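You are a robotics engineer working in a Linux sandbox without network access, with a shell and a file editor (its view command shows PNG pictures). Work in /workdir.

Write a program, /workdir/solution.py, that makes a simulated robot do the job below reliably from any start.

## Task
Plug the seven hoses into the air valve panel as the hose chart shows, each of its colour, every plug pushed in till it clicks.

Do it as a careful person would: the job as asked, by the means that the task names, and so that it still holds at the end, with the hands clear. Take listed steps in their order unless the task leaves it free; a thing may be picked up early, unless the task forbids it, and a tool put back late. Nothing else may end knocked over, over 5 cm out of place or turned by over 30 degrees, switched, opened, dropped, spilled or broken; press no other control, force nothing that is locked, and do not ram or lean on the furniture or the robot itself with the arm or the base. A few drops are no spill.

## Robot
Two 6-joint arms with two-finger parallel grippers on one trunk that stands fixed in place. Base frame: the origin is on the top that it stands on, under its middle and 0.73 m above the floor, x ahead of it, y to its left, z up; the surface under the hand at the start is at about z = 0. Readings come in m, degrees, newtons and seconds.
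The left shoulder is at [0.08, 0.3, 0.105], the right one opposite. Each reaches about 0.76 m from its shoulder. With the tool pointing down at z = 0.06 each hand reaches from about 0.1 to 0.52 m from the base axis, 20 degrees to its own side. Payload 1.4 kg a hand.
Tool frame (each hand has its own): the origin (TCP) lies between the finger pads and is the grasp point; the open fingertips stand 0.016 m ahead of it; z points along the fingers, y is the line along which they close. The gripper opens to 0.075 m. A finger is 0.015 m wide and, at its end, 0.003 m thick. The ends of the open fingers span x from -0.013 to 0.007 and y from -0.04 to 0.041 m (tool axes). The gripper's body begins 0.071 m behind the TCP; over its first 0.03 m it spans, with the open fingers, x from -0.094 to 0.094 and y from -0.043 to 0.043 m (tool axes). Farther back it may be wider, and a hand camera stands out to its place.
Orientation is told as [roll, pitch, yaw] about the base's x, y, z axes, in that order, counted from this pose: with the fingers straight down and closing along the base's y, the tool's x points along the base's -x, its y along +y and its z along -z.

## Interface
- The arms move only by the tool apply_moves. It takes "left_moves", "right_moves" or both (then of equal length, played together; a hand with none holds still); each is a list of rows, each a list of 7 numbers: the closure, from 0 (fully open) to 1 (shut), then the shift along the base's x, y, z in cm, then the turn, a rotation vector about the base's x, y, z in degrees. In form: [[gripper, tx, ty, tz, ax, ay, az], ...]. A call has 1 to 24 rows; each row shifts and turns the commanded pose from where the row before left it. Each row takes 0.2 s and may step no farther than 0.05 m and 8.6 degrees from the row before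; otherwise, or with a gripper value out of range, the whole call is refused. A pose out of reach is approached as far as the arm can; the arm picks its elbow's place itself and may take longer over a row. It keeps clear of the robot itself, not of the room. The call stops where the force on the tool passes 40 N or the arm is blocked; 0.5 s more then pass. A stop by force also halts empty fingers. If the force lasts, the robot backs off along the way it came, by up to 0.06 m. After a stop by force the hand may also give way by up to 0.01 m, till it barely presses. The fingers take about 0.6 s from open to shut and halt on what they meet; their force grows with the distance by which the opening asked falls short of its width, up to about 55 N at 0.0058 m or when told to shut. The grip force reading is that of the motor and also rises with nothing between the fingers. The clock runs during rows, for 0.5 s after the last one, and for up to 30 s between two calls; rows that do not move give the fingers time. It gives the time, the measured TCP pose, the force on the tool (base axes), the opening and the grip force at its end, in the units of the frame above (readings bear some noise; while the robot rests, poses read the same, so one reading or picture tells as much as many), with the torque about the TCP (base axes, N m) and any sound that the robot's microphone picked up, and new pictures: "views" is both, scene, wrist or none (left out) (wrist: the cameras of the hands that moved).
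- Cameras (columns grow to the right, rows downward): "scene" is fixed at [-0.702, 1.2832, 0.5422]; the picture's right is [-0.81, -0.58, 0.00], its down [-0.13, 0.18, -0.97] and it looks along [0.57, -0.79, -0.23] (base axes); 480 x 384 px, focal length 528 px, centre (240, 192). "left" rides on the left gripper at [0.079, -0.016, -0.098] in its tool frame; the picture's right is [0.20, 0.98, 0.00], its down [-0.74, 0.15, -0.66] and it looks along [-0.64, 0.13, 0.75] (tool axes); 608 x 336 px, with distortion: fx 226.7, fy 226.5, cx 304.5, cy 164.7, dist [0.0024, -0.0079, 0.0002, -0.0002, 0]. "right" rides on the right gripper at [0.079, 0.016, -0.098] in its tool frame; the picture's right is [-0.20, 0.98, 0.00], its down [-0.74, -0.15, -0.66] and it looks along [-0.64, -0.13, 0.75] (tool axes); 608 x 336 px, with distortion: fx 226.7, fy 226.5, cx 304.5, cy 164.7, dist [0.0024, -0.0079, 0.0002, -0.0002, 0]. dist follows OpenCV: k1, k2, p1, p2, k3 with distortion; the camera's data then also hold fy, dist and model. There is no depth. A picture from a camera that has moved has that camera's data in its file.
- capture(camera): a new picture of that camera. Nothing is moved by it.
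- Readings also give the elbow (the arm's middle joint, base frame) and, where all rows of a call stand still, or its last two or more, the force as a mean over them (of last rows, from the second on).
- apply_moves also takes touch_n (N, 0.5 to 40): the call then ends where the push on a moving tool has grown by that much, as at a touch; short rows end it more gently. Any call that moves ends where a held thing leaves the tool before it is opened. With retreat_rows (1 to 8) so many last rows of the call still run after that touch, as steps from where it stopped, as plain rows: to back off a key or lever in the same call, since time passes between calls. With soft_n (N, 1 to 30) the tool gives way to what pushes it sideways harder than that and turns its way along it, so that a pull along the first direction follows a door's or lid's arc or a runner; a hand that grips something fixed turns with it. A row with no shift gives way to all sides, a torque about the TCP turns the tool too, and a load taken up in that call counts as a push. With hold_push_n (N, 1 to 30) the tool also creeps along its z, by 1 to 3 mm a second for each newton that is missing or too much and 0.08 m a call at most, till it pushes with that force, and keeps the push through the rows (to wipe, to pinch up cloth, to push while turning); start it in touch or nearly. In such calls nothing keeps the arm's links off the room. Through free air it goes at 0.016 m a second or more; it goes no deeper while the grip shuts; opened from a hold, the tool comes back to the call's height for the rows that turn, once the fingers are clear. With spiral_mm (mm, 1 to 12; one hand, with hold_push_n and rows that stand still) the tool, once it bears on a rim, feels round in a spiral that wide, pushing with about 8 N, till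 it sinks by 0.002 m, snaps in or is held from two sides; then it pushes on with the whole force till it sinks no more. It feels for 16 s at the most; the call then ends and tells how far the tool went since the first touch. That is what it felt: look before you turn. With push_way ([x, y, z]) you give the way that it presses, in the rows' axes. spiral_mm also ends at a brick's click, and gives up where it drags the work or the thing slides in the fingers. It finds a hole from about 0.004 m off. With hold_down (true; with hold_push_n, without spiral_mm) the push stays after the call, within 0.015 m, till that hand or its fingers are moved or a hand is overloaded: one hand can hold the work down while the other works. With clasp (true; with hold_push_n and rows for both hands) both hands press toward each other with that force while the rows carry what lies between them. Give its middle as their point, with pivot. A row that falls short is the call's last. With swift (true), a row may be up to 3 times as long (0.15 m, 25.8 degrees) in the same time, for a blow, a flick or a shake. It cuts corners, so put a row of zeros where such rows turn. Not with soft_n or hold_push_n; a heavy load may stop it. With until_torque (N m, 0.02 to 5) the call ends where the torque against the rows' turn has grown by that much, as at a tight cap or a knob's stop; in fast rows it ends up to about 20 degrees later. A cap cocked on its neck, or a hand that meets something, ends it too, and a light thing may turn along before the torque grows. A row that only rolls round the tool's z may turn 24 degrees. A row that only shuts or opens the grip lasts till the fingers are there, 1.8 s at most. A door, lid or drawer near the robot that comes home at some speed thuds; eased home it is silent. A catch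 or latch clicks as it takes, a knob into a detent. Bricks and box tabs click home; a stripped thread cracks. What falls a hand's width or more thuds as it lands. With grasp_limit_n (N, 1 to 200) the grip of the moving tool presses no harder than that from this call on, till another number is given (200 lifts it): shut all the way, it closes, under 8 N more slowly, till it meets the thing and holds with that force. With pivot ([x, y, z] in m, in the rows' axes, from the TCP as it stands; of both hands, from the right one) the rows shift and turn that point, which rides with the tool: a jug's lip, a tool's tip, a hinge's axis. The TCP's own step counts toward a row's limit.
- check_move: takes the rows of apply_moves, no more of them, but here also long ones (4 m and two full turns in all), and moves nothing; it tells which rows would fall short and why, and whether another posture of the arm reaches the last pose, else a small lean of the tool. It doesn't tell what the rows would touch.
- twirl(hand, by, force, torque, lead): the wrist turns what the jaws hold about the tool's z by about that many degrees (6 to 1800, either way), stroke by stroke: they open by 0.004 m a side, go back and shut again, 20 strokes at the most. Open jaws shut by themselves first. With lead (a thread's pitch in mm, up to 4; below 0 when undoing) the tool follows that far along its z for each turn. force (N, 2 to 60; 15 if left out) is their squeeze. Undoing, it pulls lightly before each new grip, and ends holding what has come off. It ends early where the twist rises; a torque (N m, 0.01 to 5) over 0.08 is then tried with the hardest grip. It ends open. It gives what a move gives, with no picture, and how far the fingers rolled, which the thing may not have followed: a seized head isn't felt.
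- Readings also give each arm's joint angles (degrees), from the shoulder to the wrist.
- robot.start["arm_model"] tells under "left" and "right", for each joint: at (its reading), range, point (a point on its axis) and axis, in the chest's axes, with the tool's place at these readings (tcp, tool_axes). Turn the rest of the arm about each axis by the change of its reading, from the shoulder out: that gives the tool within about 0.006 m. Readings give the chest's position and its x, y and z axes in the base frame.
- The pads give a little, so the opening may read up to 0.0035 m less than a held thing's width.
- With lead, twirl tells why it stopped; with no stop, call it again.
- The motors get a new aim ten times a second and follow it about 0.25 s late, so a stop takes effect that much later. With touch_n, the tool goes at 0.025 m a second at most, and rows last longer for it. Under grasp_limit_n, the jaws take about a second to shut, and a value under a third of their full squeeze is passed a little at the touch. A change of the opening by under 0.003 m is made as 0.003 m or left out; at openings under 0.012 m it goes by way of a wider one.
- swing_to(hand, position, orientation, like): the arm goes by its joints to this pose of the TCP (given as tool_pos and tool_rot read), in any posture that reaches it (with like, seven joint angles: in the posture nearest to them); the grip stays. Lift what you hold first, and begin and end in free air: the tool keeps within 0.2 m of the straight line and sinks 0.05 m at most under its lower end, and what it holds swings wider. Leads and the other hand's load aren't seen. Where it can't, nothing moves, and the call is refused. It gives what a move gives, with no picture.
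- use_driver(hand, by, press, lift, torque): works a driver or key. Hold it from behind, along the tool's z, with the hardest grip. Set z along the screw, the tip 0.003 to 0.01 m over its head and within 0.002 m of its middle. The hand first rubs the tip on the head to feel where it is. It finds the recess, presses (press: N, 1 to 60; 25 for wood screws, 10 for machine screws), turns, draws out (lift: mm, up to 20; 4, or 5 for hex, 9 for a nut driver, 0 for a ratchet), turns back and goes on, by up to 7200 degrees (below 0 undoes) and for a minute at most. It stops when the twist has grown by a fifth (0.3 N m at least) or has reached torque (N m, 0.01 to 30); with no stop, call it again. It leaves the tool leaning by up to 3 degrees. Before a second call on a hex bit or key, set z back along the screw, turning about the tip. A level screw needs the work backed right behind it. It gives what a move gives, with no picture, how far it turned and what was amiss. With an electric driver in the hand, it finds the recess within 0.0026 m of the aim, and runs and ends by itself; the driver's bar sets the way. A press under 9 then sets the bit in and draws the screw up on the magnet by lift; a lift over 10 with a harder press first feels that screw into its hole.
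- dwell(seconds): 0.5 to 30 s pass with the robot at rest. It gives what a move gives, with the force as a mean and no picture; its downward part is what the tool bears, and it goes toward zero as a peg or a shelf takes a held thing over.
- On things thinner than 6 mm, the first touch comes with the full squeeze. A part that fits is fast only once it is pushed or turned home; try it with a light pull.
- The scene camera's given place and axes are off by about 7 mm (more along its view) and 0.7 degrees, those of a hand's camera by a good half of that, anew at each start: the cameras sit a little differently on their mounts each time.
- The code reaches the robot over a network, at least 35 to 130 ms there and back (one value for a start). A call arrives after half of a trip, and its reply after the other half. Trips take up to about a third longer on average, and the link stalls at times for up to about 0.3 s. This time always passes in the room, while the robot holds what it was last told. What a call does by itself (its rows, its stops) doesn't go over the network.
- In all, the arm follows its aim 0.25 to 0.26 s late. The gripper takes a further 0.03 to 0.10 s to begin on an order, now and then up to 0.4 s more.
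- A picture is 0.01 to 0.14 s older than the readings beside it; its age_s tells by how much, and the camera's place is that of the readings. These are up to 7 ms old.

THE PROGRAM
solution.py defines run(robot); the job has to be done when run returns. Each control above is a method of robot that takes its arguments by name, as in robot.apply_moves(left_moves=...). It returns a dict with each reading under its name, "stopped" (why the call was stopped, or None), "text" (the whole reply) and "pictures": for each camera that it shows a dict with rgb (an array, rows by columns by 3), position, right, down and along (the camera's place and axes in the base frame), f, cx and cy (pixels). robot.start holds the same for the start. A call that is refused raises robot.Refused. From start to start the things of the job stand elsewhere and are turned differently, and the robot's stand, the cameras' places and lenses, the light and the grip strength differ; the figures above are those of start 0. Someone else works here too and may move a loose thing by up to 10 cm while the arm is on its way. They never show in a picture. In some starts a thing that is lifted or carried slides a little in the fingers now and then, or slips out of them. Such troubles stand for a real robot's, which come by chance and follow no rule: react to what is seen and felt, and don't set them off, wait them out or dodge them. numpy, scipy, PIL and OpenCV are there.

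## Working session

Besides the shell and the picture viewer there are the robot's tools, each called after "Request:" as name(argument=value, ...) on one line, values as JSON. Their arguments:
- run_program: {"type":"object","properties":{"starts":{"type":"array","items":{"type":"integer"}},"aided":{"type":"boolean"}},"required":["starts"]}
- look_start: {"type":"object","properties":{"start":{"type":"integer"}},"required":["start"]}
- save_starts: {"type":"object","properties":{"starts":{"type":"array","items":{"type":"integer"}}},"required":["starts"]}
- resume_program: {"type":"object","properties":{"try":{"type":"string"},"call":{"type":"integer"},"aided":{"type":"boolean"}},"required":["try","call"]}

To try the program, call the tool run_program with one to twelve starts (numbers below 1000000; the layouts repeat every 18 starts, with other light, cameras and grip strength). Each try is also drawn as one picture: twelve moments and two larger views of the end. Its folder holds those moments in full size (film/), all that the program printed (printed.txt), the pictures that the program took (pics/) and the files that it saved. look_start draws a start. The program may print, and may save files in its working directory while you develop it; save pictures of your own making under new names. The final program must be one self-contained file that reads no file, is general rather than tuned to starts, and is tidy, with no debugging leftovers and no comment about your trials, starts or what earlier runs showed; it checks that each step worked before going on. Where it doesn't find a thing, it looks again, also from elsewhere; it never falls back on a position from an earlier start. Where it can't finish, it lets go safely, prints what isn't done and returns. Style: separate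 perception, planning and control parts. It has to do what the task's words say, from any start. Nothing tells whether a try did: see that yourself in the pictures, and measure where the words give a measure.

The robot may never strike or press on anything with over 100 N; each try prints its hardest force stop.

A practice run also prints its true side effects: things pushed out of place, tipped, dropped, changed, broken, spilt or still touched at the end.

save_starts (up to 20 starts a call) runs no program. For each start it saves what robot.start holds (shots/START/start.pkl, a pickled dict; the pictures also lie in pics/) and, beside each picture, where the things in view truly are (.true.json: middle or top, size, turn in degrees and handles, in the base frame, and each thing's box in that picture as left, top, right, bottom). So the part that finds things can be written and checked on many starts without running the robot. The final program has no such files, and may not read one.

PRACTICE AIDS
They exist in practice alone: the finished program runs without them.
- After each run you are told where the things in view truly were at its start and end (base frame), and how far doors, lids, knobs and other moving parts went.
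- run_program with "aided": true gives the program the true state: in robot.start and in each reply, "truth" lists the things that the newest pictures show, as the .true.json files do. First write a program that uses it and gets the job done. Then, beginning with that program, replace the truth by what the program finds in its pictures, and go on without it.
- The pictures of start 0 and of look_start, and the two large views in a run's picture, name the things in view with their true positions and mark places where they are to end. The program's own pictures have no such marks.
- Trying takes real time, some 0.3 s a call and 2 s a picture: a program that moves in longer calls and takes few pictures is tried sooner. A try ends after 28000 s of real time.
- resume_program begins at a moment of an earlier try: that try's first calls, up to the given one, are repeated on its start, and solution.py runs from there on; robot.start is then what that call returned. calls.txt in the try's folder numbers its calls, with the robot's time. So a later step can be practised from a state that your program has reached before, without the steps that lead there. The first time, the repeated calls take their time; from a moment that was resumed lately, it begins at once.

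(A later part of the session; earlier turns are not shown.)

```bash
cd /workdir; cat src/d_plug.py
```

```text
# ======================================================================================
# Perception: plugs and hoses
# ======================================================================================

def plug_pose(centre, axis):
    """A plug's frame: z from the hose towards the stem, x as far up as it can be."""
    z = unit(np.asarray(axis, float))
    y = unit(np.cross(z, UP if abs(z[2]) < 0.95 else [1.0, 0.0, 0.0]))
    return Pose(np.asarray(centre, float), np.column_stack([np.cross(y, z), y, z]))


def plug_outline(view, pose):
    """Points (in the plug's frame) on the outline of its coloured part, with tangents and normals."""
    ring = np.array([heading(a) for a in np.radians(np.arange(30, 390, 60))]) / math.cos(math.pi / 6)
    corners = np.vstack([ring * radius + UP * z for radius, z in BODY_RINGS])
    pixels = view.project(pose.apply(corners))
    hull = cv2.convexHull(pixels.astype(np.float32), returnPoints=False)[:, 0]
    points, tangents = [], []
    for a, b in zip(hull, np.roll(hull, -1)):
        count = int(np.linalg.norm(corners[b] - corners[a]) / 0.0018 + 0.5)
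        points += [corners[a] + (corners[b] - corners[a]) * (k + 0.5) / count for k in range(count)]
        tangents += [unit(corners[b] - corners[a])] * count
    points, tangents = np.array(points), np.array(tangents)
    eye = pose.local(view.pose.p)
    aside = unit(np.cross(UP, eye))
    front = points[:, 2] > 0
    clear = np.abs(points @ aside) > np.where(front, (STEM_RADIUS + 0.0006) * (eye[2] > -0.2 * np.linalg.norm(eye)),
                                              CONE_RADII[0] + 0.0006)
    points, tangents = points[clear], tangents[clear]
    outward = points.copy()
    if abs(unit(eye)[2]) < 0.6:
        for sign in (-1, 1):
            root, end = sign * aside * CONE_RADII[0] - UP * BODY_HALF, sign * aside * CONE_RADII[1] + UP * CONE_END
            cone = root + np.outer((0.5, 0.65, 0.8), end - root)
            points, tangents = np.vstack([points, cone]), np.vstack([tangents, [unit(end - root)] * 3])
            outward = np.vstack([outward, [sign * aside] * 3])
    return points, tangents, outward


def colour_midpoints(view, pixels, normals):
    """How far along each normal the colour is half way between those on both sides of an edge."""
    steps = np.arange(-2, 2.01, 0.5)
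    line = (pixels[:, None] + steps[:, None] * normals[:, None]).astype(np.float32)
    profile = cv2.remap(view.rgb, line[..., 0], line[..., 1], cv2.INTER_LINEAR,
                        borderMode=cv2.BORDER_REPLICATE).astype(float)
    across = profile[:, -1] - profile[:, 0]
    share = ((profile - profile[:, :1]) * across[:, None]).sum(2) / ((across ** 2).sum(1)[:, None] + 1)
    return np.clip(2.25 - 0.5 * np.clip(share, 0, 1).sum(1), -1, 1)


def fit_plug(views, colour, guess, spread, reaches=(4, 3, 2, 2), about=0.0):
    """Fits the plug's outline to one or more views.

    spread is the guess's standard error in the plug's own frame: a shift, then a turn about a
    point on its axis. A seventh unknown lets the outline swell, as it does in a blurred picture.
    Returns the pose and the share of its outline that met an edge.
    """
    prior, x = np.diag(1 / np.r_[spread, 0.5] ** 2), np.zeros(7)
    channel = COLOURS.index(colour)

    def pose_at(t):
        R = turn(t[3:6])
        return guess @ Pose(t[:3] + about * (UP - R[:, 2]), R)

    for reach in reaches:
        pose, marks, count = pose_at(x), [], 0
        for view in views:
            points, tangents, outward = plug_outline(view, pose)
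            world = pose.apply(points)
            keep = view.shows(world)
            if not keep.any():
                continue
            pixels, normals = edge_normals(view, world[keep], tangents[keep] @ pose.R.T, -outward[keep] @ pose.R.T)
            offsets, rise = find_edges(view.colours[channel], pixels, normals, reach)
            offsets += colour_midpoints(view, pixels + offsets[:, None] * normals, normals)
            found = rise > 0.1
            marks.append((view, points[keep][found], (pixels + offsets[:, None] * normals)[found], normals[found]))
            count += keep.sum()
        if sum(len(mark[1]) for mark in marks) < 8:
            return guess, 0.0

        def residual(t):
            moved = pose_at(t)
            return np.concatenate([((view.project(moved.apply(points)) - targets) * normals).sum(1)
                                   for view, points, targets, normals in marks]) + t[6]

        x, _, errors = robust_step(residual, x, prior, 0.5 * reach + 0.2, 0.5)
    return pose_at(x), float((np.abs(errors) < 0.7).sum() / max(count, 20))


@dataclass(eq=False)
class Plug:
    colour: str
    pose: Pose
    score: float = 1.0

    @property
    def axis(self):
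        return self.pose.R[:, 2]

    @property
    def rear(self):
        return self.pose.apply(UP * CONE_END)

    @property
    def lies_flat(self):
        return self.pose.p[2] < 0.011 and abs(self.axis[2]) < 0.25


def fullness(view, colour, points, radius):
    """The mean colour in a square of this half-size around each point."""
    table = cv2.integral(view.colours[COLOURS.index(colour)])
    pixels, half = view.project(points) + 0.5, radius * view.focal[0] / np.maximum(view.depth(points), 0.02)
    return sum(sx * sy * map_coordinates(table, [pixels[:, 1] + sy * half, pixels[:, 0] + sx * half],
                                         order=1, mode="nearest")
               for sx in (-1, 1) for sy in (-1, 1)) / (2 * half) ** 2


# Places along and beside a plug's axis, with the weight of the colour there.
PLUG_PATTERN = np.array([(z, s, 1.0) for z in (-10, -5, 0, 5, 10) for s in (-4.5, 0, 4.5)]
                        + [(z, 0, 1.5) for z in (-15, -19, -23, -27)]
                        + [(z, s, -1.0) for z in (-10, -5, 0, 5, 10) for s in (-9.5, 9.5)]
                        + [(z, s, -1.0) for z in (-20, -25) for s in (-7.5, 7.5)]
                        + [(z, s, -1.2) for z in (15.5, 19) for s in (-4, 0, 4)]) * [MM, MM, 1]


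def plug_scores(views, colour, centres, axes):
    """How well a plug at each centre (rows) and along each axis (columns) suits the views; at most 1."""
    along, beside, weight = PLUG_PATTERN.T
    signed = np.array([np.maximum(weight, 0), np.maximum(-weight, 0)]).T
    coloured, seen = 0.0, 0.0
    for view in views:
        ray = unit(centres - view.pose.p)[:, None]
        aside = np.cross(axes, ray)
        slant = np.abs((axes * ray).sum(2)) / np.maximum(np.linalg.norm(aside, axis=2), 0.3)
        reach = along + (along > BODY_HALF) * BODY_FLAT * slant[..., None]
        points = (centres[:, None, None] + reach[..., None] * axes[:, None]
                  + beside[:, None] * unit(aside)[:, :, None])
        shown = view.shows(points)
        coloured = coloured + (view.sample(view.colours[COLOURS.index(colour)], points) * shown) @ signed
        seen = seen + shown @ signed
    share = coloured / np.maximum(seen, 0.75 * min(len(views), 2) * signed.sum(0))
    return share[..., 0] - coloured[..., 1] / np.maximum(seen[..., 1], 1)


def pick_plugs(views, colour, centres, axes, spread):
    """The plugs among these centres and axes, best first."""
    if not len(centres):
        return []
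    plugs = []
    scores = np.vstack([plug_scores(views, colour, centres[k:k + 200], axes) for k in range(0, len(centres), 200)])
    while scores.max() > 0.6:
        row, column = np.unravel_index(scores.argmax(), scores.shape)
        pose, share = fit_plug(views, colour, plug_pose(centres[row], axes[column]), spread)
        if share > 0.45:
            plugs.append(Plug(colour, pose, (share + scores.max()) / 2))
        gap = centres - centres[row]
        gap -= np.clip(gap @ axes[column], -0.015, 0.015)[:, None] * axes[column]
        scores[np.linalg.norm(gap, axis=1) < (0.009 if share > 0.45 else 0.004)] = 0
    return plugs


def shows_well(view, points):
    """Which points the view shows near and steeply enough to find a plug there."""
    rays = points - view.pose.p
    return view.shows(points) & (np.linalg.norm(rays, axis=-1) < np.minimum(0.42, -2.4 * rays[..., 2]))


def plug_coloured(view, colour, points):
    """Which points lie, in this view, on something of this colour that is as thick as a plug."""
    thick = view.sample(view.colours[COLOURS.index(colour)], points) > 0.5
    thick[thick] = fullness(view, colour, points[thick], 0.004) > 0.75
    return thick


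def find_lying_plugs(view, colour, allowed):
    """Plugs that lie on the table, from one view; allowed(points) tells where they can be."""
    view, offsets = view.of(colour), np.arange(-0.38, 0.38, 0.002)
    centres = grid(view.pose.p[0] + offsets, view.pose.p[1] + offsets, [BODY_FLAT])
    centres = centres[shows_well(view, centres)]
    centres = centres[plug_coloured(view, colour, centres)]
    axes = np.array([heading(a) for a in np.radians(np.arange(0, 360, 12))])
    return pick_plugs([view], colour, centres[allowed(centres)], axes, (0.0005, 0.003, 0.003, 0.15, 0.02, 0.4))


def find_plugs(views, colour, allowed, middle, radius):
    """Plugs in any posture around a point, from several views."""
    views, offsets = [view.of(colour) for view in views], np.arange(-radius, radius, 0.003)
    centres = grid(middle[0] + offsets, middle[1] + offsets, np.arange(0.006, 0.1, 0.003))
    for_it, against = np.zeros((2, len(centres)), int)
    for view in views:
        shown, thick = view.shows(centres), plug_coloured(view, colour, centres)
        for_it, against = for_it + (shown & thick), against + (shown & ~thick)
        keep = against <= len(views) // 4
        centres, for_it, against = centres[keep], for_it[keep], against[keep]
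    centres = centres[for_it >= 2 + against]
    centres = centres[allowed(centres)]
    count = np.arange(130) + 0.5
    rise, around = 1.6 * count / len(count) - 1, 2.39996 * count
    axes = np.c_[np.sqrt(1 - rise ** 2) * np.cos(around), np.sqrt(1 - rise ** 2) * np.sin(around), rise]
    return pick_plugs(views, colour, centres[::len(centres) // 1200 + 1], axes, (0.003,) * 3 + (0.25, 0.25, 0.4))


def refind_plug(view, plug):
    """The plug near where it was and at the same height, from one view; or None."""
    view, offsets = view.of(plug.colour), np.arange(-0.026, 0.027, 0.002)
    centres = plug.pose.p + grid(offsets, offsets, [0.0])
    centres = centres[view.shows(centres)]
    tips = grid(*[(-0.25, 0.0, 0.25)] * 2, [0.0]) * (not plug.lies_flat)
    axes = np.unique(unit(np.vstack([tips + turn(UP * yaw) @ plug.axis for yaw in (-0.4, -0.2, 0.0, 0.2, 0.4)])), axis=0)
    level = np.sqrt(1 - (UP @ plug_pose(plug.pose.p, plug.axis).R) ** 2 + 1e-9)
    spread = np.r_[0.0005 + 0.003 * level, 0.15, 0.02 if plug.lies_flat else 0.1, 0.4]
    found = pick_plugs([view], plug.colour, centres[plug_coloured(view, plug.colour, centres)], axes, spread)
    return min(found, key=lambda other: np.linalg.norm(other.pose.p - plug.pose.p), default=None)


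def joined(view, colour, a, b):
    """Whether one unbroken patch of this colour reaches from one point to the other."""
    ends = np.array([a, b])
    mask = cv2.dilate((view.colours[COLOURS.index(colour)] > 0.3).astype(np.uint8), np.ones((3, 3), np.uint8))
    pixels = np.rint(view.project(ends)).astype(int)
    if (pixels < 0).any() or (pixels >= view.size).any():
        return False
    first, second = cv2.connectedComponents(mask)[1][pixels[:, 1], pixels[:, 0]]
    return bool(first == second > 0)


def spin_frame(axis, closing):
    """A plug's axes with z along its axis and x as near to the fingers' closing line as can be."""
    z = unit(axis)
    x = unit(closing - z * (closing @ z))
    return np.column_stack([x, skew(z) @ x, z])


def holding(angle, along):
    """A plug in the tool frame, held at a place on its axis and turned from the tool's x towards its z."""
    axis = np.array([math.cos(angle), 0.0, math.sin(angle)])
    return Pose(PAD - along * axis, spin_frame(axis, np.array([0.0, 1.0, 0.0])))


def hold_angle(held):
    return (math.atan2(held.R[2, 2], held.R[0, 2]) + math.pi / 2) % (2 * math.pi) - math.pi / 2


def hold_place(held):
    return held.local(PAD)[2]


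def swivelled(held, angle):
    """The held plug after it has turned between the pads to this angle."""
    pivot, R = held.apply(UP * hold_place(held)), turn([0, hold_angle(held) - angle, 0])
    return Pose(pivot + R @ (held.p - pivot), R @ held.R)


def tool_for(centre, axis, closing, held):
    return Pose(centre, spin_frame(axis, closing)) @ held.inverse()


def coverage(view, colour, pose):
    """How many pixels within the plug's outline have its colour, and how many have not."""
    ring = np.array([heading(a) for a in np.radians(np.arange(30, 390, 60))]) / math.cos(math.pi / 6)
    mask = np.zeros(view.grey.shape, np.uint8)
    for rings in (BODY_RINGS, ((0.0045, -BODY_HALF), (0.003, CONE_END)), ((HOSE_RADIUS, CONE_END), (HOSE_RADIUS, -0.03))):
        pixels = view.project(pose.apply(np.vstack([ring * radius + UP * z for radius, z in rings])))
        cv2.fillConvexPoly(mask, cv2.convexHull(np.rint(16 * pixels).astype(np.int32)), 1, shift=4)
    x, y, width, height = cv2.boundingRect(mask)
    box = np.s_[y:y + height, x:x + width]
    coloured = view.colours[COLOURS.index(colour)][box][(mask[box] > 0) & (view.horizon[box] > 0)]
    return coloured.sum(), (1 - coloured).sum()


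def fit_held_plug(view, colour, expected):
    """The plug between the fingers, from a view posed in the tool frame; or None."""
    view, best = view.of(colour), (-np.inf, None, 0.0)
    for angle, along, across in grid(np.arange(-0.6, 0.61, 0.1), np.arange(-4, 5) * 0.002, (-0.003, 0.0, 0.003)):
        guess = swivelled(expected, hold_angle(expected) + angle) @ Pose(np.array([0, across, along]), np.eye(3))
        hits, misses = coverage(view, colour, guess)
        score = hits - 1.5 * misses - 6 * ((angle / 0.2) ** 2 + (along / 0.003) ** 2 + (across / 0.0015) ** 2)
        if score > best[0]:
            best = (score, guess, hits / (hits + misses + 20))
    _, guess, share = best
    if share < 0.6:
        return None
    return fit_plug([view], colour, guess, (0.0005, 0.001, 0.002, 0.1, 0.02, 0.1), (3, 2, 2), hold_place(guess))[0]
```

```bash
cd /workdir; cat src/e_world.py src/f_plan.py
```

```text
# ======================================================================================
# Planning: what stands where
# ======================================================================================

@functools.cache
def hand_model(side, opening):
    """The hand as boxes in the tool frame, points on them, and the room that each point needs."""
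    x0, thickness, z0, z1 = FINGER_STEPS.T
    finger = np.c_[x0, 0 * x0 + 0.0075, 0 * x0 + opening / 2, thickness + opening / 2, z0, z1]

    def mirrored(boxes):
        return boxes[:, [0, 1, 3, 2, 4, 5]] * [1, 1, -1, -1, 1, 1]

    boxes = np.vstack([finger, mirrored(finger), HAND_BOXES if side == "left" else mirrored(HAND_BOXES)])
    points = np.vstack([grid(*[np.linspace(low, high, 2 + int((high - low) / 0.016)) for low, high in box.reshape(3, 2)])
                        for box in boxes])
    points = points[(box_distance(points, boxes).min(1) > -1e-6) & (points[:, 2] > -0.135)]
    return boxes, points, 0.06 * (FINGERTIP - points[:, 2])


def pair_up(plugs):
    """The pairs among plugs of one colour that lie like the two ends of one hose."""
    def misfit(a, b):
        gap = b.pose.p - a.pose.p
        return (abs(np.linalg.norm(gap) - PLUG_SPACING) / 0.03 + np.linalg.norm(a.axis - b.axis)
                + abs(gap @ (a.axis + b.axis)) / 0.1)

    def best(rest):
        if len(rest) < 2:
            return 0.0, []
        options = [best(rest[1:])]
        for other in rest[1:]:
            if misfit(rest[0], other) < 2:
                cost, pairs = best([plug for plug in rest[1:] if plug is not other])
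                options.append((cost + misfit(rest[0], other) - 2, pairs + [(rest[0], other)]))
        return min(options, key=lambda option: option[0])

    return best(list(plugs)[:10])[1]


class World:
    """The panel with its seated plugs, the chart and the loose plugs, as far as they are known."""

    def __init__(self, calibration):
        self.calibration = calibration
        self.dot, self.seated, self.plugs = None, {}, []

    def mouth(self, socket):
        return self.calibration.panel.apply(np.r_[SOCKETS[socket], COLLAR_TOP])

    def outlet(self, socket):
        """Where the hose leaves a plug that is seated in this socket."""
        return self.mouth(socket) + UP * (BODY_HALF - CONE_END)

    def seat(self, socket):
        return plug_pose(self.mouth(socket) + UP * BODY_HALF, -UP)

    def note(self, plug):
        """Enters a loose plug in place of what was known there; returns whether it is new."""
        twins = [other for other in self.loose(plug.colour) if np.linalg.norm(other.pose.p - plug.pose.p) < 0.015]
        self.forget(*twins)
        self.plugs.append(plug)
        return not twins

    def forget(self, *plugs):
        self.plugs = [plug for plug in self.plugs if plug not in plugs]

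    def loose(self, colour):
        return [plug for plug in self.plugs if plug.colour == colour]

    def pairs(self):
        return [pair for colour in COLOURS for pair in pair_up(self.loose(colour))]

    def partner(self, plug):
        return next((b if a is plug else a for a, b in self.pairs() if plug in (a, b)), None)

    def hose_needed(self, anchor, plug_pose):
        """How much hose it takes to reach from a socket to a plug without a sharp bend."""
        chord = plug_pose.apply(UP * CONE_END) - self.outlet(anchor)
        bends = np.arccos(np.clip([unit(chord)[2], unit(chord) @ plug_pose.R[:, 2]], -1, 1))
        return np.linalg.norm(chord) + 0.018 * (bends - np.sin(bends)).sum()

    def chart_gap(self, points):
        """Distance from the chart's stand; without its dot, from wherever it may be."""
        x, y, z = self.calibration.panel.local(points).T
        front, beside = PLATE[1] + 0.005, np.abs(y + 0.01) - 0.34
        if self.dot is not None:
            front = np.maximum(front, self.dot[0] - CHART_FOOT - 0.13 * np.abs(y - self.dot[1]))
            beside = np.maximum(y - self.dot[1] - CHART_LEFT, self.dot[1] - CHART_RIGHT - y)
        ahead = (front - x) * math.cos(CHART_LEAN) + z * math.sin(CHART_LEAN)
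        return np.max([ahead, beside, z - CHART_TOP], axis=0)

    def gaps(self, points):
        """Each point's distance from the nearest hard thing."""
        posts = np.linalg.norm(points[:, None, :2] - POSTS[:, :2], axis=2) - POSTS[:, 2]
        gaps = np.min([points[:, 2], self.chart_gap(points), np.maximum(posts, points[:, 2:] - POSTS[:, 3]).min(1)], 0)
        local = self.calibration.panel.local(points)
        near = (local[:, 2] < 0.11) & (np.abs(local[:, :2]) < (0.18, 0.22)).all(1)
        boxes = np.vstack([panel_boxes(tuple(self.seated)), np.r_[PLATE, 0, PLATE_TOP]])
        gaps[near] = np.minimum(gaps[near], box_distance(local[near], boxes).min(1, initial=1.0))
        return gaps

    def clearance(self, side, tool, opening):
        _, points, room = hand_model(side, opening)
        return (self.gaps(tool.apply(points)) - room).min()

    def soft_things(self, without=None):
        """Points on the hoses and loose plugs, each with what it costs to touch it."""
        things = [(np.zeros((0, 3)), 0.0)]
        for colour, a, b in CHART:
            if a in self.seated and b in self.seated:
                things.append((hose_curve(self.outlet(a), UP, self.outlet(b), UP, HOSE_LENGTHS[colour]), 0.1))
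        for a, b in self.pairs():
            if without not in (a, b):
                things.append((hose_curve(a.rear, -a.axis, b.rear, -b.axis, HOSE_LENGTHS[a.colour]), 0.5))
        things += [(plug.pose.apply(np.outer(np.linspace(CONE_END, STEM_END, 6), UP)), 1.0)
                   for plug in self.plugs if plug is not without]
        return things

    def hanging_hose(self, anchor, plug=None):
        """The same for a hose with one plug seated; without the other's place, wherever it may hang."""
        start, length = self.outlet(anchor), HOSE_LENGTHS[self.seated[anchor]]
        if plug is not None:
            return [(hose_curve(start, UP, plug.rear, -plug.axis, length), 0.15)]
        return [(hose_curve(start, UP, start + 0.06 * heading(angle) - 0.02 * UP, UP, length), 0.05)
                for angle in np.arange(6) * math.pi / 3]


class SoftThings:
    """Tells how badly a hand would brush against things that give way."""

    def __init__(self, things):
        self.points = np.vstack([points for points, _ in things])
        self.weights = np.concatenate([np.full(len(points), weight) for points, weight in things])

    def cost(self, side, tool, opening, margin=0.01):
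        local = tool.local(self.points)
        near = (np.abs(local - [0, 0, -0.08]) < np.add((0.1, 0.065, 0.1), margin)).all(1)
        gaps = box_distance(local[near], hand_model(side, opening)[0]).min(1, initial=1.0)
        return float(np.clip(1 - gaps / margin, 0, 1) @ self.weights[near])


# ======================================================================================
# Planning: ways, viewpoints, grasps and insertions
# ======================================================================================

def joint_line(start, end, step=7.0):
    """Joint readings on the straight way to the end, without the start."""
    count = math.ceil(np.abs(end - start).max() / step)
    return [start + (end - start) * k / count for k in range(1, count + 1)]


def raised(kinematics, q, level):
    """Joint readings with the tool lifted to a level, leaning and drawing in where it has to."""
    tool = kinematics.forward(q)
    if tool.p[2] > level - 0.01:
        return q
    out = heading(-kinematics.sign * math.radians(q[0]))
    for lean, inward in sorted(grid(np.arange(0, 0.9, 0.15), np.arange(0, 0.2, 0.025)).tolist(),
                               key=lambda option: option[0] + 12 * option[1]):
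        lifted = kinematics.inverse(Pose(np.r_[tool.p[:2], level] - inward * out,
                                         turn(np.cross(out, UP) * lean) @ tool.R))
        if lifted is not None and kinematics.margin(lifted) > 1:
            return lifted
    return q


def plan_route(world, soft, side, start, end, opening, held=None, leash=None):
    """The joint path that lifts, crosses and lowers the hand with the least risk, or None.

    leash is the socket and the length of a hose whose other plug is held.
    """
    calibration, options = world.calibration, []
    kinematics = calibration.kinematics[side]
    for level in (0.0, 0.075, 0.1, 0.13, 0.17, 0.21, 0.26):
        stops = [start, raised(kinematics, start, level), raised(kinematics, end, level), end]
        if options and stops[1] is start and stops[2] is end:
            continue
        path = [q for a, b in zip(stops, stops[1:]) for q in joint_line(a, b)] or [end]
        checked = [q for a, b in zip(stops, stops[1:]) for q in joint_line(a, b, 4.0)][:-1]
        cost, least = 0.03 * len(checked), 1.0
        for q in checked:
            tool = calibration.tool(side, q)
            gap = world.clearance(side, tool, opening)
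            if held is not None:
                gap = min(gap, world.gaps((tool @ held).apply([UP * STEM_END]))[0] - 0.004)
            if leash is not None:
                cost += max(0.0, world.hose_needed(leash[0], tool @ held) + 0.02 - leash[1]) / 0.015
            cost += 3 * max(0.0, 1 - gap / 0.02) ** 2 + 0.3 * soft.cost(side, tool, opening, 0.02)
            least = min(least, gap)
        options.append((cost if least > -0.004 else np.inf, path))
    cost, path = min(options, key=lambda option: option[0])
    return path if cost < np.inf else None


class Viewpoints:
    """Poses of one hand from which to look, and the choice of the next one."""

    def __init__(self, world, side, lens):
        """lens is a view from this hand, with the open fingers cut out."""
        self.world, self.side = world, side
        self.lens, self.tools, joints = lens.at(Pose(np.zeros(3), np.eye(3))), [], []
        kinematics = world.calibration.kinematics[side]
        for swing, reach, z, roll, lean in grid(kinematics.sign * np.radians(np.arange(-78, 91, 12)),
                                                np.arange(0.15, 0.5, 0.055), (0.11, 0.15, 0.21), np.radians((-90, -45, 0, 45, 90)), (0.0, 0.45)):
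            R = leaning(swing, lean) @ turn(UP * roll)
            tool = Pose(np.r_[kinematics.base[:2], z] + reach * heading(swing), R)
            q = kinematics.inverse(tool)
            if q is not None and kinematics.margin(q) > 0:
                self.tools.append(tool)
                joints.append(q)
        cameras = [tool @ world.calibration.mount(side) for tool in self.tools]
        self.joints, self.eyes = np.array(joints), np.array([camera.p for camera in cameras])
        self.axes = np.array([camera.R for camera in cameras])

    def sight(self, points):
        """For each pose and point: whether it is in the picture, and the ray to it."""
        rays = points - self.eyes[:, None]
        return self.lens.shows(rays @ self.axes, border=20), rays

    def best(self, gains, q, soft):
        """The best worth and pose among those that are free, given what each would show."""
        worth = gains / (1 + np.abs(self.joints - q)[:, :5].max(1) / 120 + np.abs(self.joints - q)[:, 5] / 300)
        best = (0.0, None)
        for k in np.argsort(-worth)[:400]:
            tool = self.tools[k]
            if worth[k] <= best[0]:
                break
            if (self.world.calibration.margin(self.side, tool) > 3
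                    and self.world.clearance(self.side, tool, FULL_OPENING) > 0.02):
                value = worth[k] / (1 + 4 * soft.cost(self.side, tool, FULL_OPENING, 0.02))
                best = max(best, (value, tool), key=lambda option: option[0])
        return best

    def to_cover(self, points, weights, q, soft):
        """The pose that shows the most of these places on the table."""
        shown, rays = self.sight(points)
        steep = np.linalg.norm(rays, axis=2) < np.minimum(0.36, -2.0 * rays[..., 2])
        return self.best((shown & steep) @ weights, q, soft)

    def to_inspect(self, points, views, q, soft):
        """The pose that shows these points from near by and from a new side."""
        shown, rays = self.sight(points)
        gains = shown * np.minimum(1, 0.2 / np.linalg.norm(rays, axis=2)) ** 2
        for view in views:
            parallax = np.linalg.norm(unit(rays) - unit(points - view.pose.p), axis=2)
            gains *= np.where(view.shows(points), np.minimum(1, parallax / 0.8), 1)
        panel, boxes = self.world.calibration.panel, panel_boxes(tuple(self.world.seated))
        for k in np.nonzero(gains.any(1))[0]:
            gains[k] *= first_hit(boxes, panel.local(self.eyes[k]), rays[k] @ panel.R) > 0.98
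        return self.best(gains.sum(1), q, soft)


@dataclass
class Grasp:
    """A way to take a plug: with which hand, along which line, and how it then lies in the tool."""
    side: str
    plug: Plug
    closing: np.ndarray
    held: Pose

    @property
    def tool(self):
        return tool_for(self.plug.pose.p, self.plug.axis, self.closing, self.held)


@dataclass
class Insertion:
    socket: int
    closing: np.ndarray

    def tool(self, world, held, height=BODY_HALF - STEM_END):
        """The tool's pose with the plug's tip this high over the socket's mouth."""
        return tool_for(world.mouth(self.socket) + UP * (height + STEM_END), -UP, self.closing, held)


@dataclass
class Swivel:
    """A push against a block's wall that turns the plug between the pads until it points down."""
    spot: np.ndarray
    inward: np.ndarray
    sense: int
    slope: float
    angle: float

    TIP_HEIGHT = 0.012

    def pose(self, world, held, share, gap=0.0):
        """The tool's pose, the plug in the tool and its tip when this share of the turn is done."""
        panel = world.calibration.panel
        inward, slope = panel.R @ self.inward, self.slope + share * (math.pi / 2 - self.slope)
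        sin, cos = math.sin(slope), math.cos(slope)
        off = max(STEM_RADIUS * sin, 0.0068 * sin - (STEM_END - BODY_HALF) * cos) + gap
        tip = panel.apply(self.spot) - inward * off + UP * (self.TIP_HEIGHT + STEM_RADIUS * cos)
        held, axis = swivelled(held, (1 - share) * hold_angle(held) + share * self.angle), inward * cos - UP * sin
        return tool_for(tip - STEM_END * axis, axis, self.sense * skew(UP) @ inward, held), held, tip


class Planner:
    """Chooses how to bring a plug of one hose into one of the given sockets.

    anchor is the socket that already holds the hose's other plug, if any. Each choice comes with a
    cost; daring adds chance to the costs, so that a new try differs from one that failed.
    """

    ANGLES = np.radians(np.arange(55, 116, 5))
    SPOTS = [(np.r_[a + (b - a) * t, 0.0], heading(wall[4])) for wall in WALLS for a, b in [(wall[:2], wall[2:4])]
             for t in np.linspace(0, 1, 2 + int(np.linalg.norm(b - a) / 0.025))]

    def __init__(self, world, colour, sockets, anchor, daring=0.0):
        self.world, self.sockets, self.anchor, self.length = world, sockets, anchor, HOSE_LENGTHS[colour]
        self.random, self.daring = np.random.default_rng(int(1000 * daring)), daring
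        self.soft = SoftThings(world.soft_things())

    def pose_cost(self, side, tool, opening, soft, squeeze=0.0):
        margin = self.world.calibration.margin(side, tool)
        if margin < 3:
            return np.inf
        clearance = self.world.clearance(side, tool, opening) + squeeze
        if clearance < 0:
            return np.inf
        return (max(0.0, 1 - margin / 12) + max(0.0, 1 - clearance / 0.005) + soft.cost(side, tool, opening)
                + self.daring * self.random.random())

    def landing_cost(self, place):
        """How hard it would be to take the hose's other plug if it came to hang at this place."""
        posts = [self.world.mouth(n) for n in self.world.seated]
        crowding = sum(max(0.0, 1 - np.linalg.norm((place - post)[:2]) / 0.06) for post in posts)
        on_panel = box_distance(self.world.calibration.panel.local([place]), np.r_[PLATE, -1, 1][None])[0, 0]
        return 2 * crowding + np.clip(0.5 - 20 * on_panel, 0, 1) + (self.world.chart_gap(place[None])[0] < 0.05)

    def insertions(self, side, held):
        """All ways to push this held plug home, with their costs."""
        options, kinematics = [], self.world.calibration.kinematics[side]
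        for (rank, socket), angle in itertools.product(enumerate(self.sockets), np.radians(np.arange(0, 360, 15))):
            insertion = Insertion(socket, heading(angle))
            tool = insertion.tool(self.world, held)
            if self.world.calibration.margin(side, tool.shifted(0.03 * UP)) < 2:
                continue
            cost = self.pose_cost(side, tool, 0.025, self.soft)
            if cost < np.inf:
                _, at, axes = kinematics.chain(kinematics.inverse(tool))
                levers = np.cross(axes[3:], self.world.mouth(socket) - at[3:])[:, 2]
                options.append((cost + 1.5 * rank + (np.linalg.norm(levers) / 0.07) ** 2, insertion))
        return options

    @functools.cache
    def insertion_cost(self, side, degrees):
        if not 50 <= degrees <= 120:
            return np.inf
        return min((cost for cost, _ in self.insertions(side, holding(math.radians(degrees), END_HOLD))),
                   default=np.inf)

    def insertion(self, side, held, q, aside):
        """The best insertion from these joint readings; the other plug hangs on that side of the tool."""
        def total(option):
            cost, insertion = option
            place = self.world.mouth(insertion.socket) + 0.055 * aside * insertion.closing
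            roll = self.world.calibration.kinematics[side].inverse(insertion.tool(self.world, held))[5]
            return cost + abs(aside) * self.landing_cost(place) + (abs(roll - q[5]) / 150) ** 2

        return min(self.insertions(side, held), key=total, default=(np.inf, None))

    @functools.cache
    def wall_cost(self, side, spot, sense, slope, degrees):
        """The cost of standing at a wall with the plug at this slope and at this angle in the tool."""
        swivel = Swivel(*self.SPOTS[spot], sense, math.radians(slope), 0.0)
        tool, held, _ = swivel.pose(self.world, holding(math.radians(degrees), END_HOLD), 0.0)
        if self.anchor is not None and self.world.hose_needed(self.anchor, tool @ held) > self.length - 0.025:
            return np.inf
        if self.world.calibration.margin(side, tool.shifted(0.03 * UP)) < 2:
            return np.inf
        return self.pose_cost(side, tool, 0.013, self.soft) + 0.5 * max(0.0, 0.9 + tool.R[2, 2]) / 0.1

    def swivels(self, side, degrees):
        """All ways to stand a plug upright that lies at this angle in the tool; costs include the insertion."""
        options, sense = [], 1 if degrees > 85 else -1
        goal = self.world.mouth(self.sockets[0])
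        for spot, slope in itertools.product(range(len(self.SPOTS)), (25, 40, 55)):
            start = self.wall_cost(side, spot, sense, slope, degrees)
            start += 3 * np.linalg.norm(self.world.calibration.panel.apply(self.SPOTS[spot][0]) - goal)
            for end in range(60, 111, 10):
                if start < np.inf and sense * (degrees - end) >= 15:
                    cost = start + self.insertion_cost(side, end) + 1.0
                    if cost < np.inf:
                        options.append((cost + self.wall_cost(side, spot, sense, 90, end),
                                        Swivel(*self.SPOTS[spot], sense, math.radians(slope), math.radians(end))))
        return [option for option in options if option[0] < np.inf]

    def swivel(self, side, held, q):
        """The best swivel from these joint readings, with its cost."""
        calibration = self.world.calibration

        def total(option):
            start = calibration.kinematics[side].inverse(option[1].pose(self.world, held, 0.0)[0])
            return np.inf if start is None else option[0] + (np.abs(start - q).max() / 150) ** 2

        for cost, swivel in sorted(self.swivels(side, 5 * round(math.degrees(hold_angle(held)) / 5)), key=total):
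            tools = [swivel.pose(self.world, held, share)[0] for share in np.linspace(0, 1, 6)]
            if all(calibration.margin(side, tool) > 1 and self.world.clearance(side, tool, 0.013) > -0.001
                   for tool in tools):
                return cost, swivel
        return np.inf, None

    @functools.cache
    def ending_cost(self, side, degrees):
        return min([self.insertion_cost(side, degrees)] + [cost for cost, _ in self.swivels(side, degrees)])

    def grasps(self, plug):
        """All ways to take the plug, with their costs."""
        hose = [] if self.anchor is None else self.world.hanging_hose(self.anchor, plug)
        soft, options = SoftThings(self.world.soft_things(plug) + hose), []
        for degrees, spin in itertools.product(range(-30, 211, 10), np.radians(np.arange(0, 360, 10))):
            closing = plug.pose.R @ heading(spin)
            for along in (END_HOLD, MIDDLE_HOLD) if 60 <= degrees <= 110 else (END_HOLD,):
                held = holding(math.radians(degrees), along)
                tool = tool_for(plug.pose.p, plug.axis, closing, held)
                if tool.R[2, 2] > -0.7:
                    continue
                for side in SIDES:
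                    cost = self.pose_cost(side, tool, PICK_OPENING, soft, 0.0055)
                    above = tool.shifted(0.04 * approach_way(plug, tool))
                    if cost < np.inf:
                        cost += 0.5 * self.pose_cost(side, above, PICK_OPENING, soft) + 0.5 * abs(closing[2])
                        options.append((cost + 0.5 * (along == END_HOLD), degrees, Grasp(side, plug, closing, held)))
        return options

    def grasp(self, plugs, extra):
        """The best grasp on any of the plugs; extra(grasp) is what else counts against it."""
        best = (np.inf, None)
        options = [(cost + extra(grasp), degrees, grasp) for plug in plugs for cost, degrees, grasp in self.grasps(plug)]
        for cost, degrees, grasp in sorted(options, key=lambda option: option[0]):
            if cost < best[0]:
                direct = hold_place(grasp.held) > END_HOLD + MM
                rest = (self.insertion_cost if direct else self.ending_cost)(grasp.side, degrees)
                best = min(best, (cost + rest, grasp), key=lambda option: option[0])
        return best


def approach_way(plug, tool):
    """The direction from which the open fingers come to a plug."""
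    return UP if abs(plug.axis[2]) < 0.4 else unit(UP - 2 * tool.R[:, 2])
```

```bash
cd /workdir; cat src/g_arm.py src/h_hand.py
```

```text
# ======================================================================================
# Control
# ======================================================================================

def read_pose(reply, side):
    R = Rotation.from_euler("xyz", reply[side + "_tool_rot"], degrees=True).as_matrix()
    return Pose(np.array(reply[side + "_tool_pos"]), R @ np.diag([-1.0, 1.0, -1.0]))


def line(start, end, step=0.03, angle=0.11):
    """Poses on the straight way to the end, without the start."""
    twist = start.twist_to(end)
    count = max(1, math.ceil(np.linalg.norm(twist[:3]) / step), math.ceil(np.linalg.norm(twist[3:]) / angle))
    return [start.moved(twist * k / count) for k in range(1, count + 1)]


class Arm:
    """Moves one tool to true poses; each joint is led by as much as its friction holds it back."""

    FRICTION = np.array([0.36, 0.68, 0.98, 0.95, 0.5, 0.55])
    STIFFNESS = np.radians([80.0, 80.0, 80.0, 10.0, 10.0, 10.0])

    def __init__(self, robot, side, calibration):
        self.robot, self.side, self.calibration = robot, side, calibration
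        self.kinematics = calibration.kinematics[side]
        self.lead, self.load, self.closure, self.clicks = np.zeros(6), np.zeros(6), 0.0, 0
        self._read(robot.start)
        self.goal = self.q

    def _read(self, reply):
        self.reply = reply
        self.q = self.kinematics.inverse(read_pose(reply, self.side))
        self.width = reply[self.side + "_grip_width"]
        self.force = np.array(reply[self.side + "_contact_force"])
        self.clicks += "snap" in reply["text"] or "click" in reply["text"]
        self.calibration.arm_moved(self.side, self.q)

    @property
    def tool(self):
        return self.calibration.tool(self.side, self.q)

    def _rows(self, path, loads):
        """Rows that lead the joints along a path, with the aim and the lead that they end on."""
        rows, lead, last = [], self.lead, self.goal
        aim = self.kinematics.forward(last + lead + self.load)
        for q, load in zip(path, loads):
            lead = np.clip(lead + 8 * (q - last), -self.FRICTION, self.FRICTION)
            last = q
            for pose in line(aim, self.kinematics.forward(q + lead + load), 0.048, 0.145):
                twist = aim.twist_to(pose)
                rows.append([self.closure, *(twist[:3] * 100), *np.degrees(twist[3:])])
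                aim = pose
        return rows, lead

    def load_for(self, q, point, force):
        """How far the joints' aims must lie ahead for the tool to press with a force at a point."""
        _, at, axes = self.kinematics.chain(q)
        return np.cross(axes, point - at) @ force / self.STIFFNESS

    def send(self, rows, **options):
        moves = {self.side + "_moves": [[float(v) for v in row] for row in rows]}
        self._read(self.robot.apply_moves(**moves, **options))
        return self.reply

    def still(self, count=1):
        return [[self.closure, 0, 0, 0, 0, 0, 0]] * count

    def follow(self, path, loads=None, rest=2, touching=False, **options):
        """Runs through joint readings; returns why it was stopped, or None.

        In free air it starts from where the arm is; in touch, from where it was last aimed.
        """
        if not touching:
            self.goal = self.q
        loads = [np.zeros(6)] * len(path) if loads is None else loads
        rows, self.lead = self._rows(path, loads)
        rows += self.still(rest)
        self.goal, self.load = path[-1], loads[-1]
        for first in range(0, len(rows), 24):
            stopped = self.send(rows[first:first + 24], **options)["stopped"]
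            if stopped:
                self.goal, self.load = self.q, np.zeros(6)
                if "now the measured one" in stopped:
                    self.lead = np.zeros(6)
                return stopped
        return None

    def grip(self, opening, force=200):
        self.closure = 1 - opening / FULL_OPENING
        self.send(self.still(), grasp_limit_n=force)

    def picture(self):
        """What the hand's camera shows past the gripper, posed in the tool frame."""
        view = View(self.robot.capture(camera=self.side)["pictures"][self.side]).at(self.calibration.mount(self.side))
        return view.cut_off(gripper_horizon(view, self.side, self.width))


class Trouble(Exception):
    """A step has not worked out."""


class Hand:
    """What one arm can do: travel, look, and take, stand up, insert and put back a plug."""

    LIGHT_GRIP = 5
    # Steps of a push: how far the plug's tip is aimed under the socket's mouth, and the force.
    PROBE = ((0, 0), (0.002, 0), (0.003, 0.3), (0.004, 0.5), (0.005, 0.8), (0.006, 1), (0.008, 2), (0.009, 4),
             (0.009, 5))
    PUSHES = (((0.010, 7), (0.011, 10), (0.012, 13), (0.013, 16), (0.014, 19)), ((0.015, 23), (0.015, 26)))
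    SEARCH = np.array([(0, 0), (0, 0), (0, 0), (0, 1.5), (0, -1.5), (0, 0), (0, 3), (0, -3), (1.5, 0), (-1.5, 0)]) * MM

    def __init__(self, arm, world):
        self.arm, self.world, self.side, self.calibration = arm, world, arm.side, world.calibration
        self.held = self.grasp = self.leash = None
        self.viewpoints = None

    def joints(self, tool):
        q = self.calibration.joints(self.side, tool)
        if q is None or self.arm.kinematics.margin(q) < -1:
            raise Trouble("a pose is out of reach")
        return q

    def run(self, path, **options):
        stopped = self.arm.follow(path, **options)
        if stopped or np.abs(self.arm.q - path[-1]).max() > 6:
            raise Trouble(f"the {self.side} arm was held up")

    def glide(self, tool, step=0.015, **options):
        self.run([self.joints(pose) for pose in line(self.arm.tool, tool, step)], **options)

    def settle(self, tool, tolerance):
        for _ in range(4):
            if np.linalg.norm((self.arm.tool.p - tool.p) * (1, 1, 0.4)) > tolerance:
                self.glide(tool)

    def feel_down(self, tool):
        """Goes towards a pose until something is touched; returns whether it was."""
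        path = [self.joints(pose) for pose in line(self.arm.tool, tool, 0.004)]
        return bool(self.arm.follow(path, rest=0, touch_n=3))

    def back_off(self, shift):
        """Eases any push, then moves by as much of the shift as is in reach."""
        tool = self.arm.tool
        poses = itertools.takewhile(lambda pose: self.calibration.margin(self.side, pose) > 0,
                                    line(tool, tool.shifted(shift), 0.012))
        self.arm.follow([self.arm.q] + [self.joints(pose) for pose in poses], touching=True)

    def travel(self, tool, things, opening=None):
        """Goes to a pose through free air, keeping off these soft things as far as can be."""
        if opening is not None:
            self.arm.closure = 1 - opening / FULL_OPENING
        width = 0.013 if self.held is not None else round(FULL_OPENING * (1 - self.arm.closure), 3)
        path = plan_route(self.world, SoftThings(things), self.side, self.arm.q, self.joints(tool), width,
                          self.held, self.leash)
        if path is None:
            raise Trouble(f"no free way for the {self.side} hand")
        self.run(path)

    def look(self):
        """A view from this hand, after the panel in it has been used to tell where the hand is."""
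        view = self.arm.picture()
        self.calibration.see_panel(self.side, self.arm.q, view, tuple(self.world.seated))
        return view.at(self.calibration.camera(self.side, self.arm.q))

    def find_again(self, grasp, drop=0.0):
        """Updates the grasp from a new view; drop is how much higher the hand was reckoned than it is."""
        view = self.look()
        plug = refind_plug(view.at(view.pose.shifted(-drop * UP)), grasp.plug)
        if plug is not None:
            grasp.plug.pose = plug.pose
        return plug is not None

    def take(self, grasp, things):
        """Takes a plug and lifts it."""
        way = approach_way(grasp.plug, grasp.tool)
        self.travel(grasp.tool.shifted(0.045 * way), things, PICK_OPENING)
        if not self.find_again(grasp):
            self.world.forget(grasp.plug)
            raise Trouble(f"the {grasp.plug.colour} plug is no longer where it was")
        for correction in range(3):
            drop = self.reach_for(grasp, way)
            if correction == 2 or not self.find_again(grasp, drop):
                break
            error = grasp.tool.p - self.arm.tool.p
            if np.linalg.norm((error - grasp.closing * 0.6 * (error @ grasp.closing))[:2]) < 0.0025:
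                break
        self.arm.grip(0.0)
        if not 0.0105 < self.arm.width < 0.0155:
            raise Trouble("the fingers did not close on the plug's body")
        seen = self.arm.tool.shifted(-drop * UP).inverse() @ grasp.plug.pose
        self.held = Pose(seen.p * (1, 0, 1), spin_frame(seen.R[:, 2] * (1, 0, 1), np.array([0.0, 1.0, 0.0])))
        self.grasp = grasp
        self.back_off(0.04 * UP)

    def reach_for(self, grasp, way):
        """Brings the open fingers round the plug; returns the hand's error in height, if it touched."""
        room = self.world.clearance(self.side, grasp.tool, PICK_OPENING)
        if room > 0.002:
            self.glide(grasp.tool, 0.008)
            self.settle(grasp.tool, 0.002)
            return 0.0
        above = grasp.tool.shifted(-room * UP + 0.008 * way)
        if np.linalg.norm(self.arm.tool.p - above.p) < 0.02:
            self.back_off(0.006 * UP)
        self.glide(above, 0.008)
        if not self.feel_down(grasp.tool.shifted(-(room + 0.012) * UP)):
            return 0.0
        return self.world.clearance(self.side, self.arm.tool, PICK_OPENING)

    def see_held(self):
        """Measures how the plug lies between the fingers."""
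        view = self.look().at(self.calibration.mount(self.side))
        if self.arm.width < 0.0095:
            raise Trouble("the plug has slipped out")
        held = fit_held_plug(view, self.grasp.plug.colour, self.held)
        if held is None or not -0.0155 < hold_place(held) < 0.003:
            raise Trouble("the plug does not sit well in the fingers")
        self.held = held

    def stand_up(self, swivel, things):
        """Turns the plug between the pads against a wall until it points straight down."""
        self.travel(swivel.pose(self.world, self.held, 0.0, 0.008)[0].shifted(0.025 * UP), things)
        before = hold_angle(self.held)
        self.see_held()
        if abs(hold_angle(self.held) - before) > 0.3:
            return
        self.arm.grip(0.0, self.LIGHT_GRIP)
        self.glide(swivel.pose(self.world, self.held, 0.0, 0.006)[0], 0.008)
        inward, path, loads = self.calibration.panel.R @ swivel.inward, [], []
        for share, gap, force in ([(0, 0.003, 0), (0, 0, 1.5), (0, 0, 2.5), (0, 0, 2.5)]
                                  + [(share, 0, 2.5) for share in np.linspace(0, 1, 17)[1:]] + [(1, 0, 3.5)]):
            tool, held, tip = swivel.pose(self.world, self.held, share, gap)
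            path.append(self.joints(tool))
            loads.append(self.arm.load_for(path[-1], tip, inward * force))
        self.run(path, loads=loads)
        self.held = held
        self.arm.grip(0.0)
        self.back_off(0.035 * UP - 0.008 * inward)
        self.see_held()

    def press(self, insertion, steps, offset, touching):
        """Pushes the plug down; returns how far its tip then is under the socket's mouth."""
        mouth = self.world.mouth(insertion.socket)
        path = [self.joints(insertion.tool(self.world, self.held, -depth).shifted(offset)) for depth, _ in steps]
        loads = [self.arm.load_for(q, mouth, -UP * force) for q, (_, force) in zip(path, steps)]
        self.arm.follow(path, loads, touching=touching)
        return mouth[2] - (self.arm.tool @ self.held).apply(UP * STEM_END)[2]

    def insert(self, insertion, things):
        """Finds the socket's mouth and pushes the plug in till it clicks."""
        self.travel(insertion.tool(self.world, self.held, 0.02), things)
        self.glide(insertion.tool(self.world, self.held, 0.006), 0.005)
        self.see_held()
        if min(self.calibration.margin(self.side, insertion.tool(self.world, self.held, height))
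               for height in (0.006, -0.014)) < 1:
            self.back_off(0.02 * UP)
            return False
        clicks = self.arm.clicks
        for attempt, (aside, ahead) in enumerate(self.SEARCH):
            offset = aside * insertion.closing + ahead * np.cross(insertion.closing, UP)
            self.settle(insertion.tool(self.world, self.held, 0.003).shifted(offset), 0.0006)
            depth = self.press(insertion, self.PROBE, offset, False)
            if depth > 0.0045:
                break
            self.learn_from_rim(insertion)
            self.back_off(0.005 * UP)
        else:
            raise Trouble(f"the mouth of socket {insertion.socket} was not found")
        offset = ((self.arm.tool @ self.held).apply(UP * STEM_END) - self.world.mouth(insertion.socket)) * (1, 1, 0)
        for steps in self.PUSHES:
            if self.arm.clicks == clicks:
                self.press(insertion, steps, offset, True)
        self.arm.follow([self.arm.q], touching=True)
        if self.arm.clicks == clicks:
            self.back_off(0.03 * UP)
            raise Trouble(f"the plug did not click in socket {insertion.socket}")
        self.release()
        return True

    def learn_from_rim(self, insertion):
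        """With the plug's tip resting on the collar, its distance from the camera is known."""
        self.arm.follow([self.arm.q], [self.arm.load_for(self.arm.q, self.world.mouth(insertion.socket), -UP)],
                        touching=True)
        self.see_held()
        tip, tool = self.held.apply(UP * STEM_END), self.arm.tool
        ray = unit(tip - self.calibration.mount(self.side).p)
        height = tool.apply(tip)[2] - COLLAR_TOP
        if abs(height) < 0.005:
            self.held = self.held.shifted(-ray * height / (tool.R @ ray)[2])

    def release(self):
        self.arm.grip(0.025)
        self.held = self.grasp = self.leash = None
        self.back_off(0.045 * unit(UP - self.arm.tool.R[:, 2]))

    def put_back(self, things):
        """Sets a plug that is still held down where it was taken, or else where the hand is, and lets go."""
        if self.held is not None and self.arm.width > 0.003:
            try:
                self.travel(self.grasp.tool.shifted(0.04 * UP), things)
                self.feel_down(self.arm.tool.shifted(-0.045 * UP))
            except Trouble:
                pass
        self.release()
```

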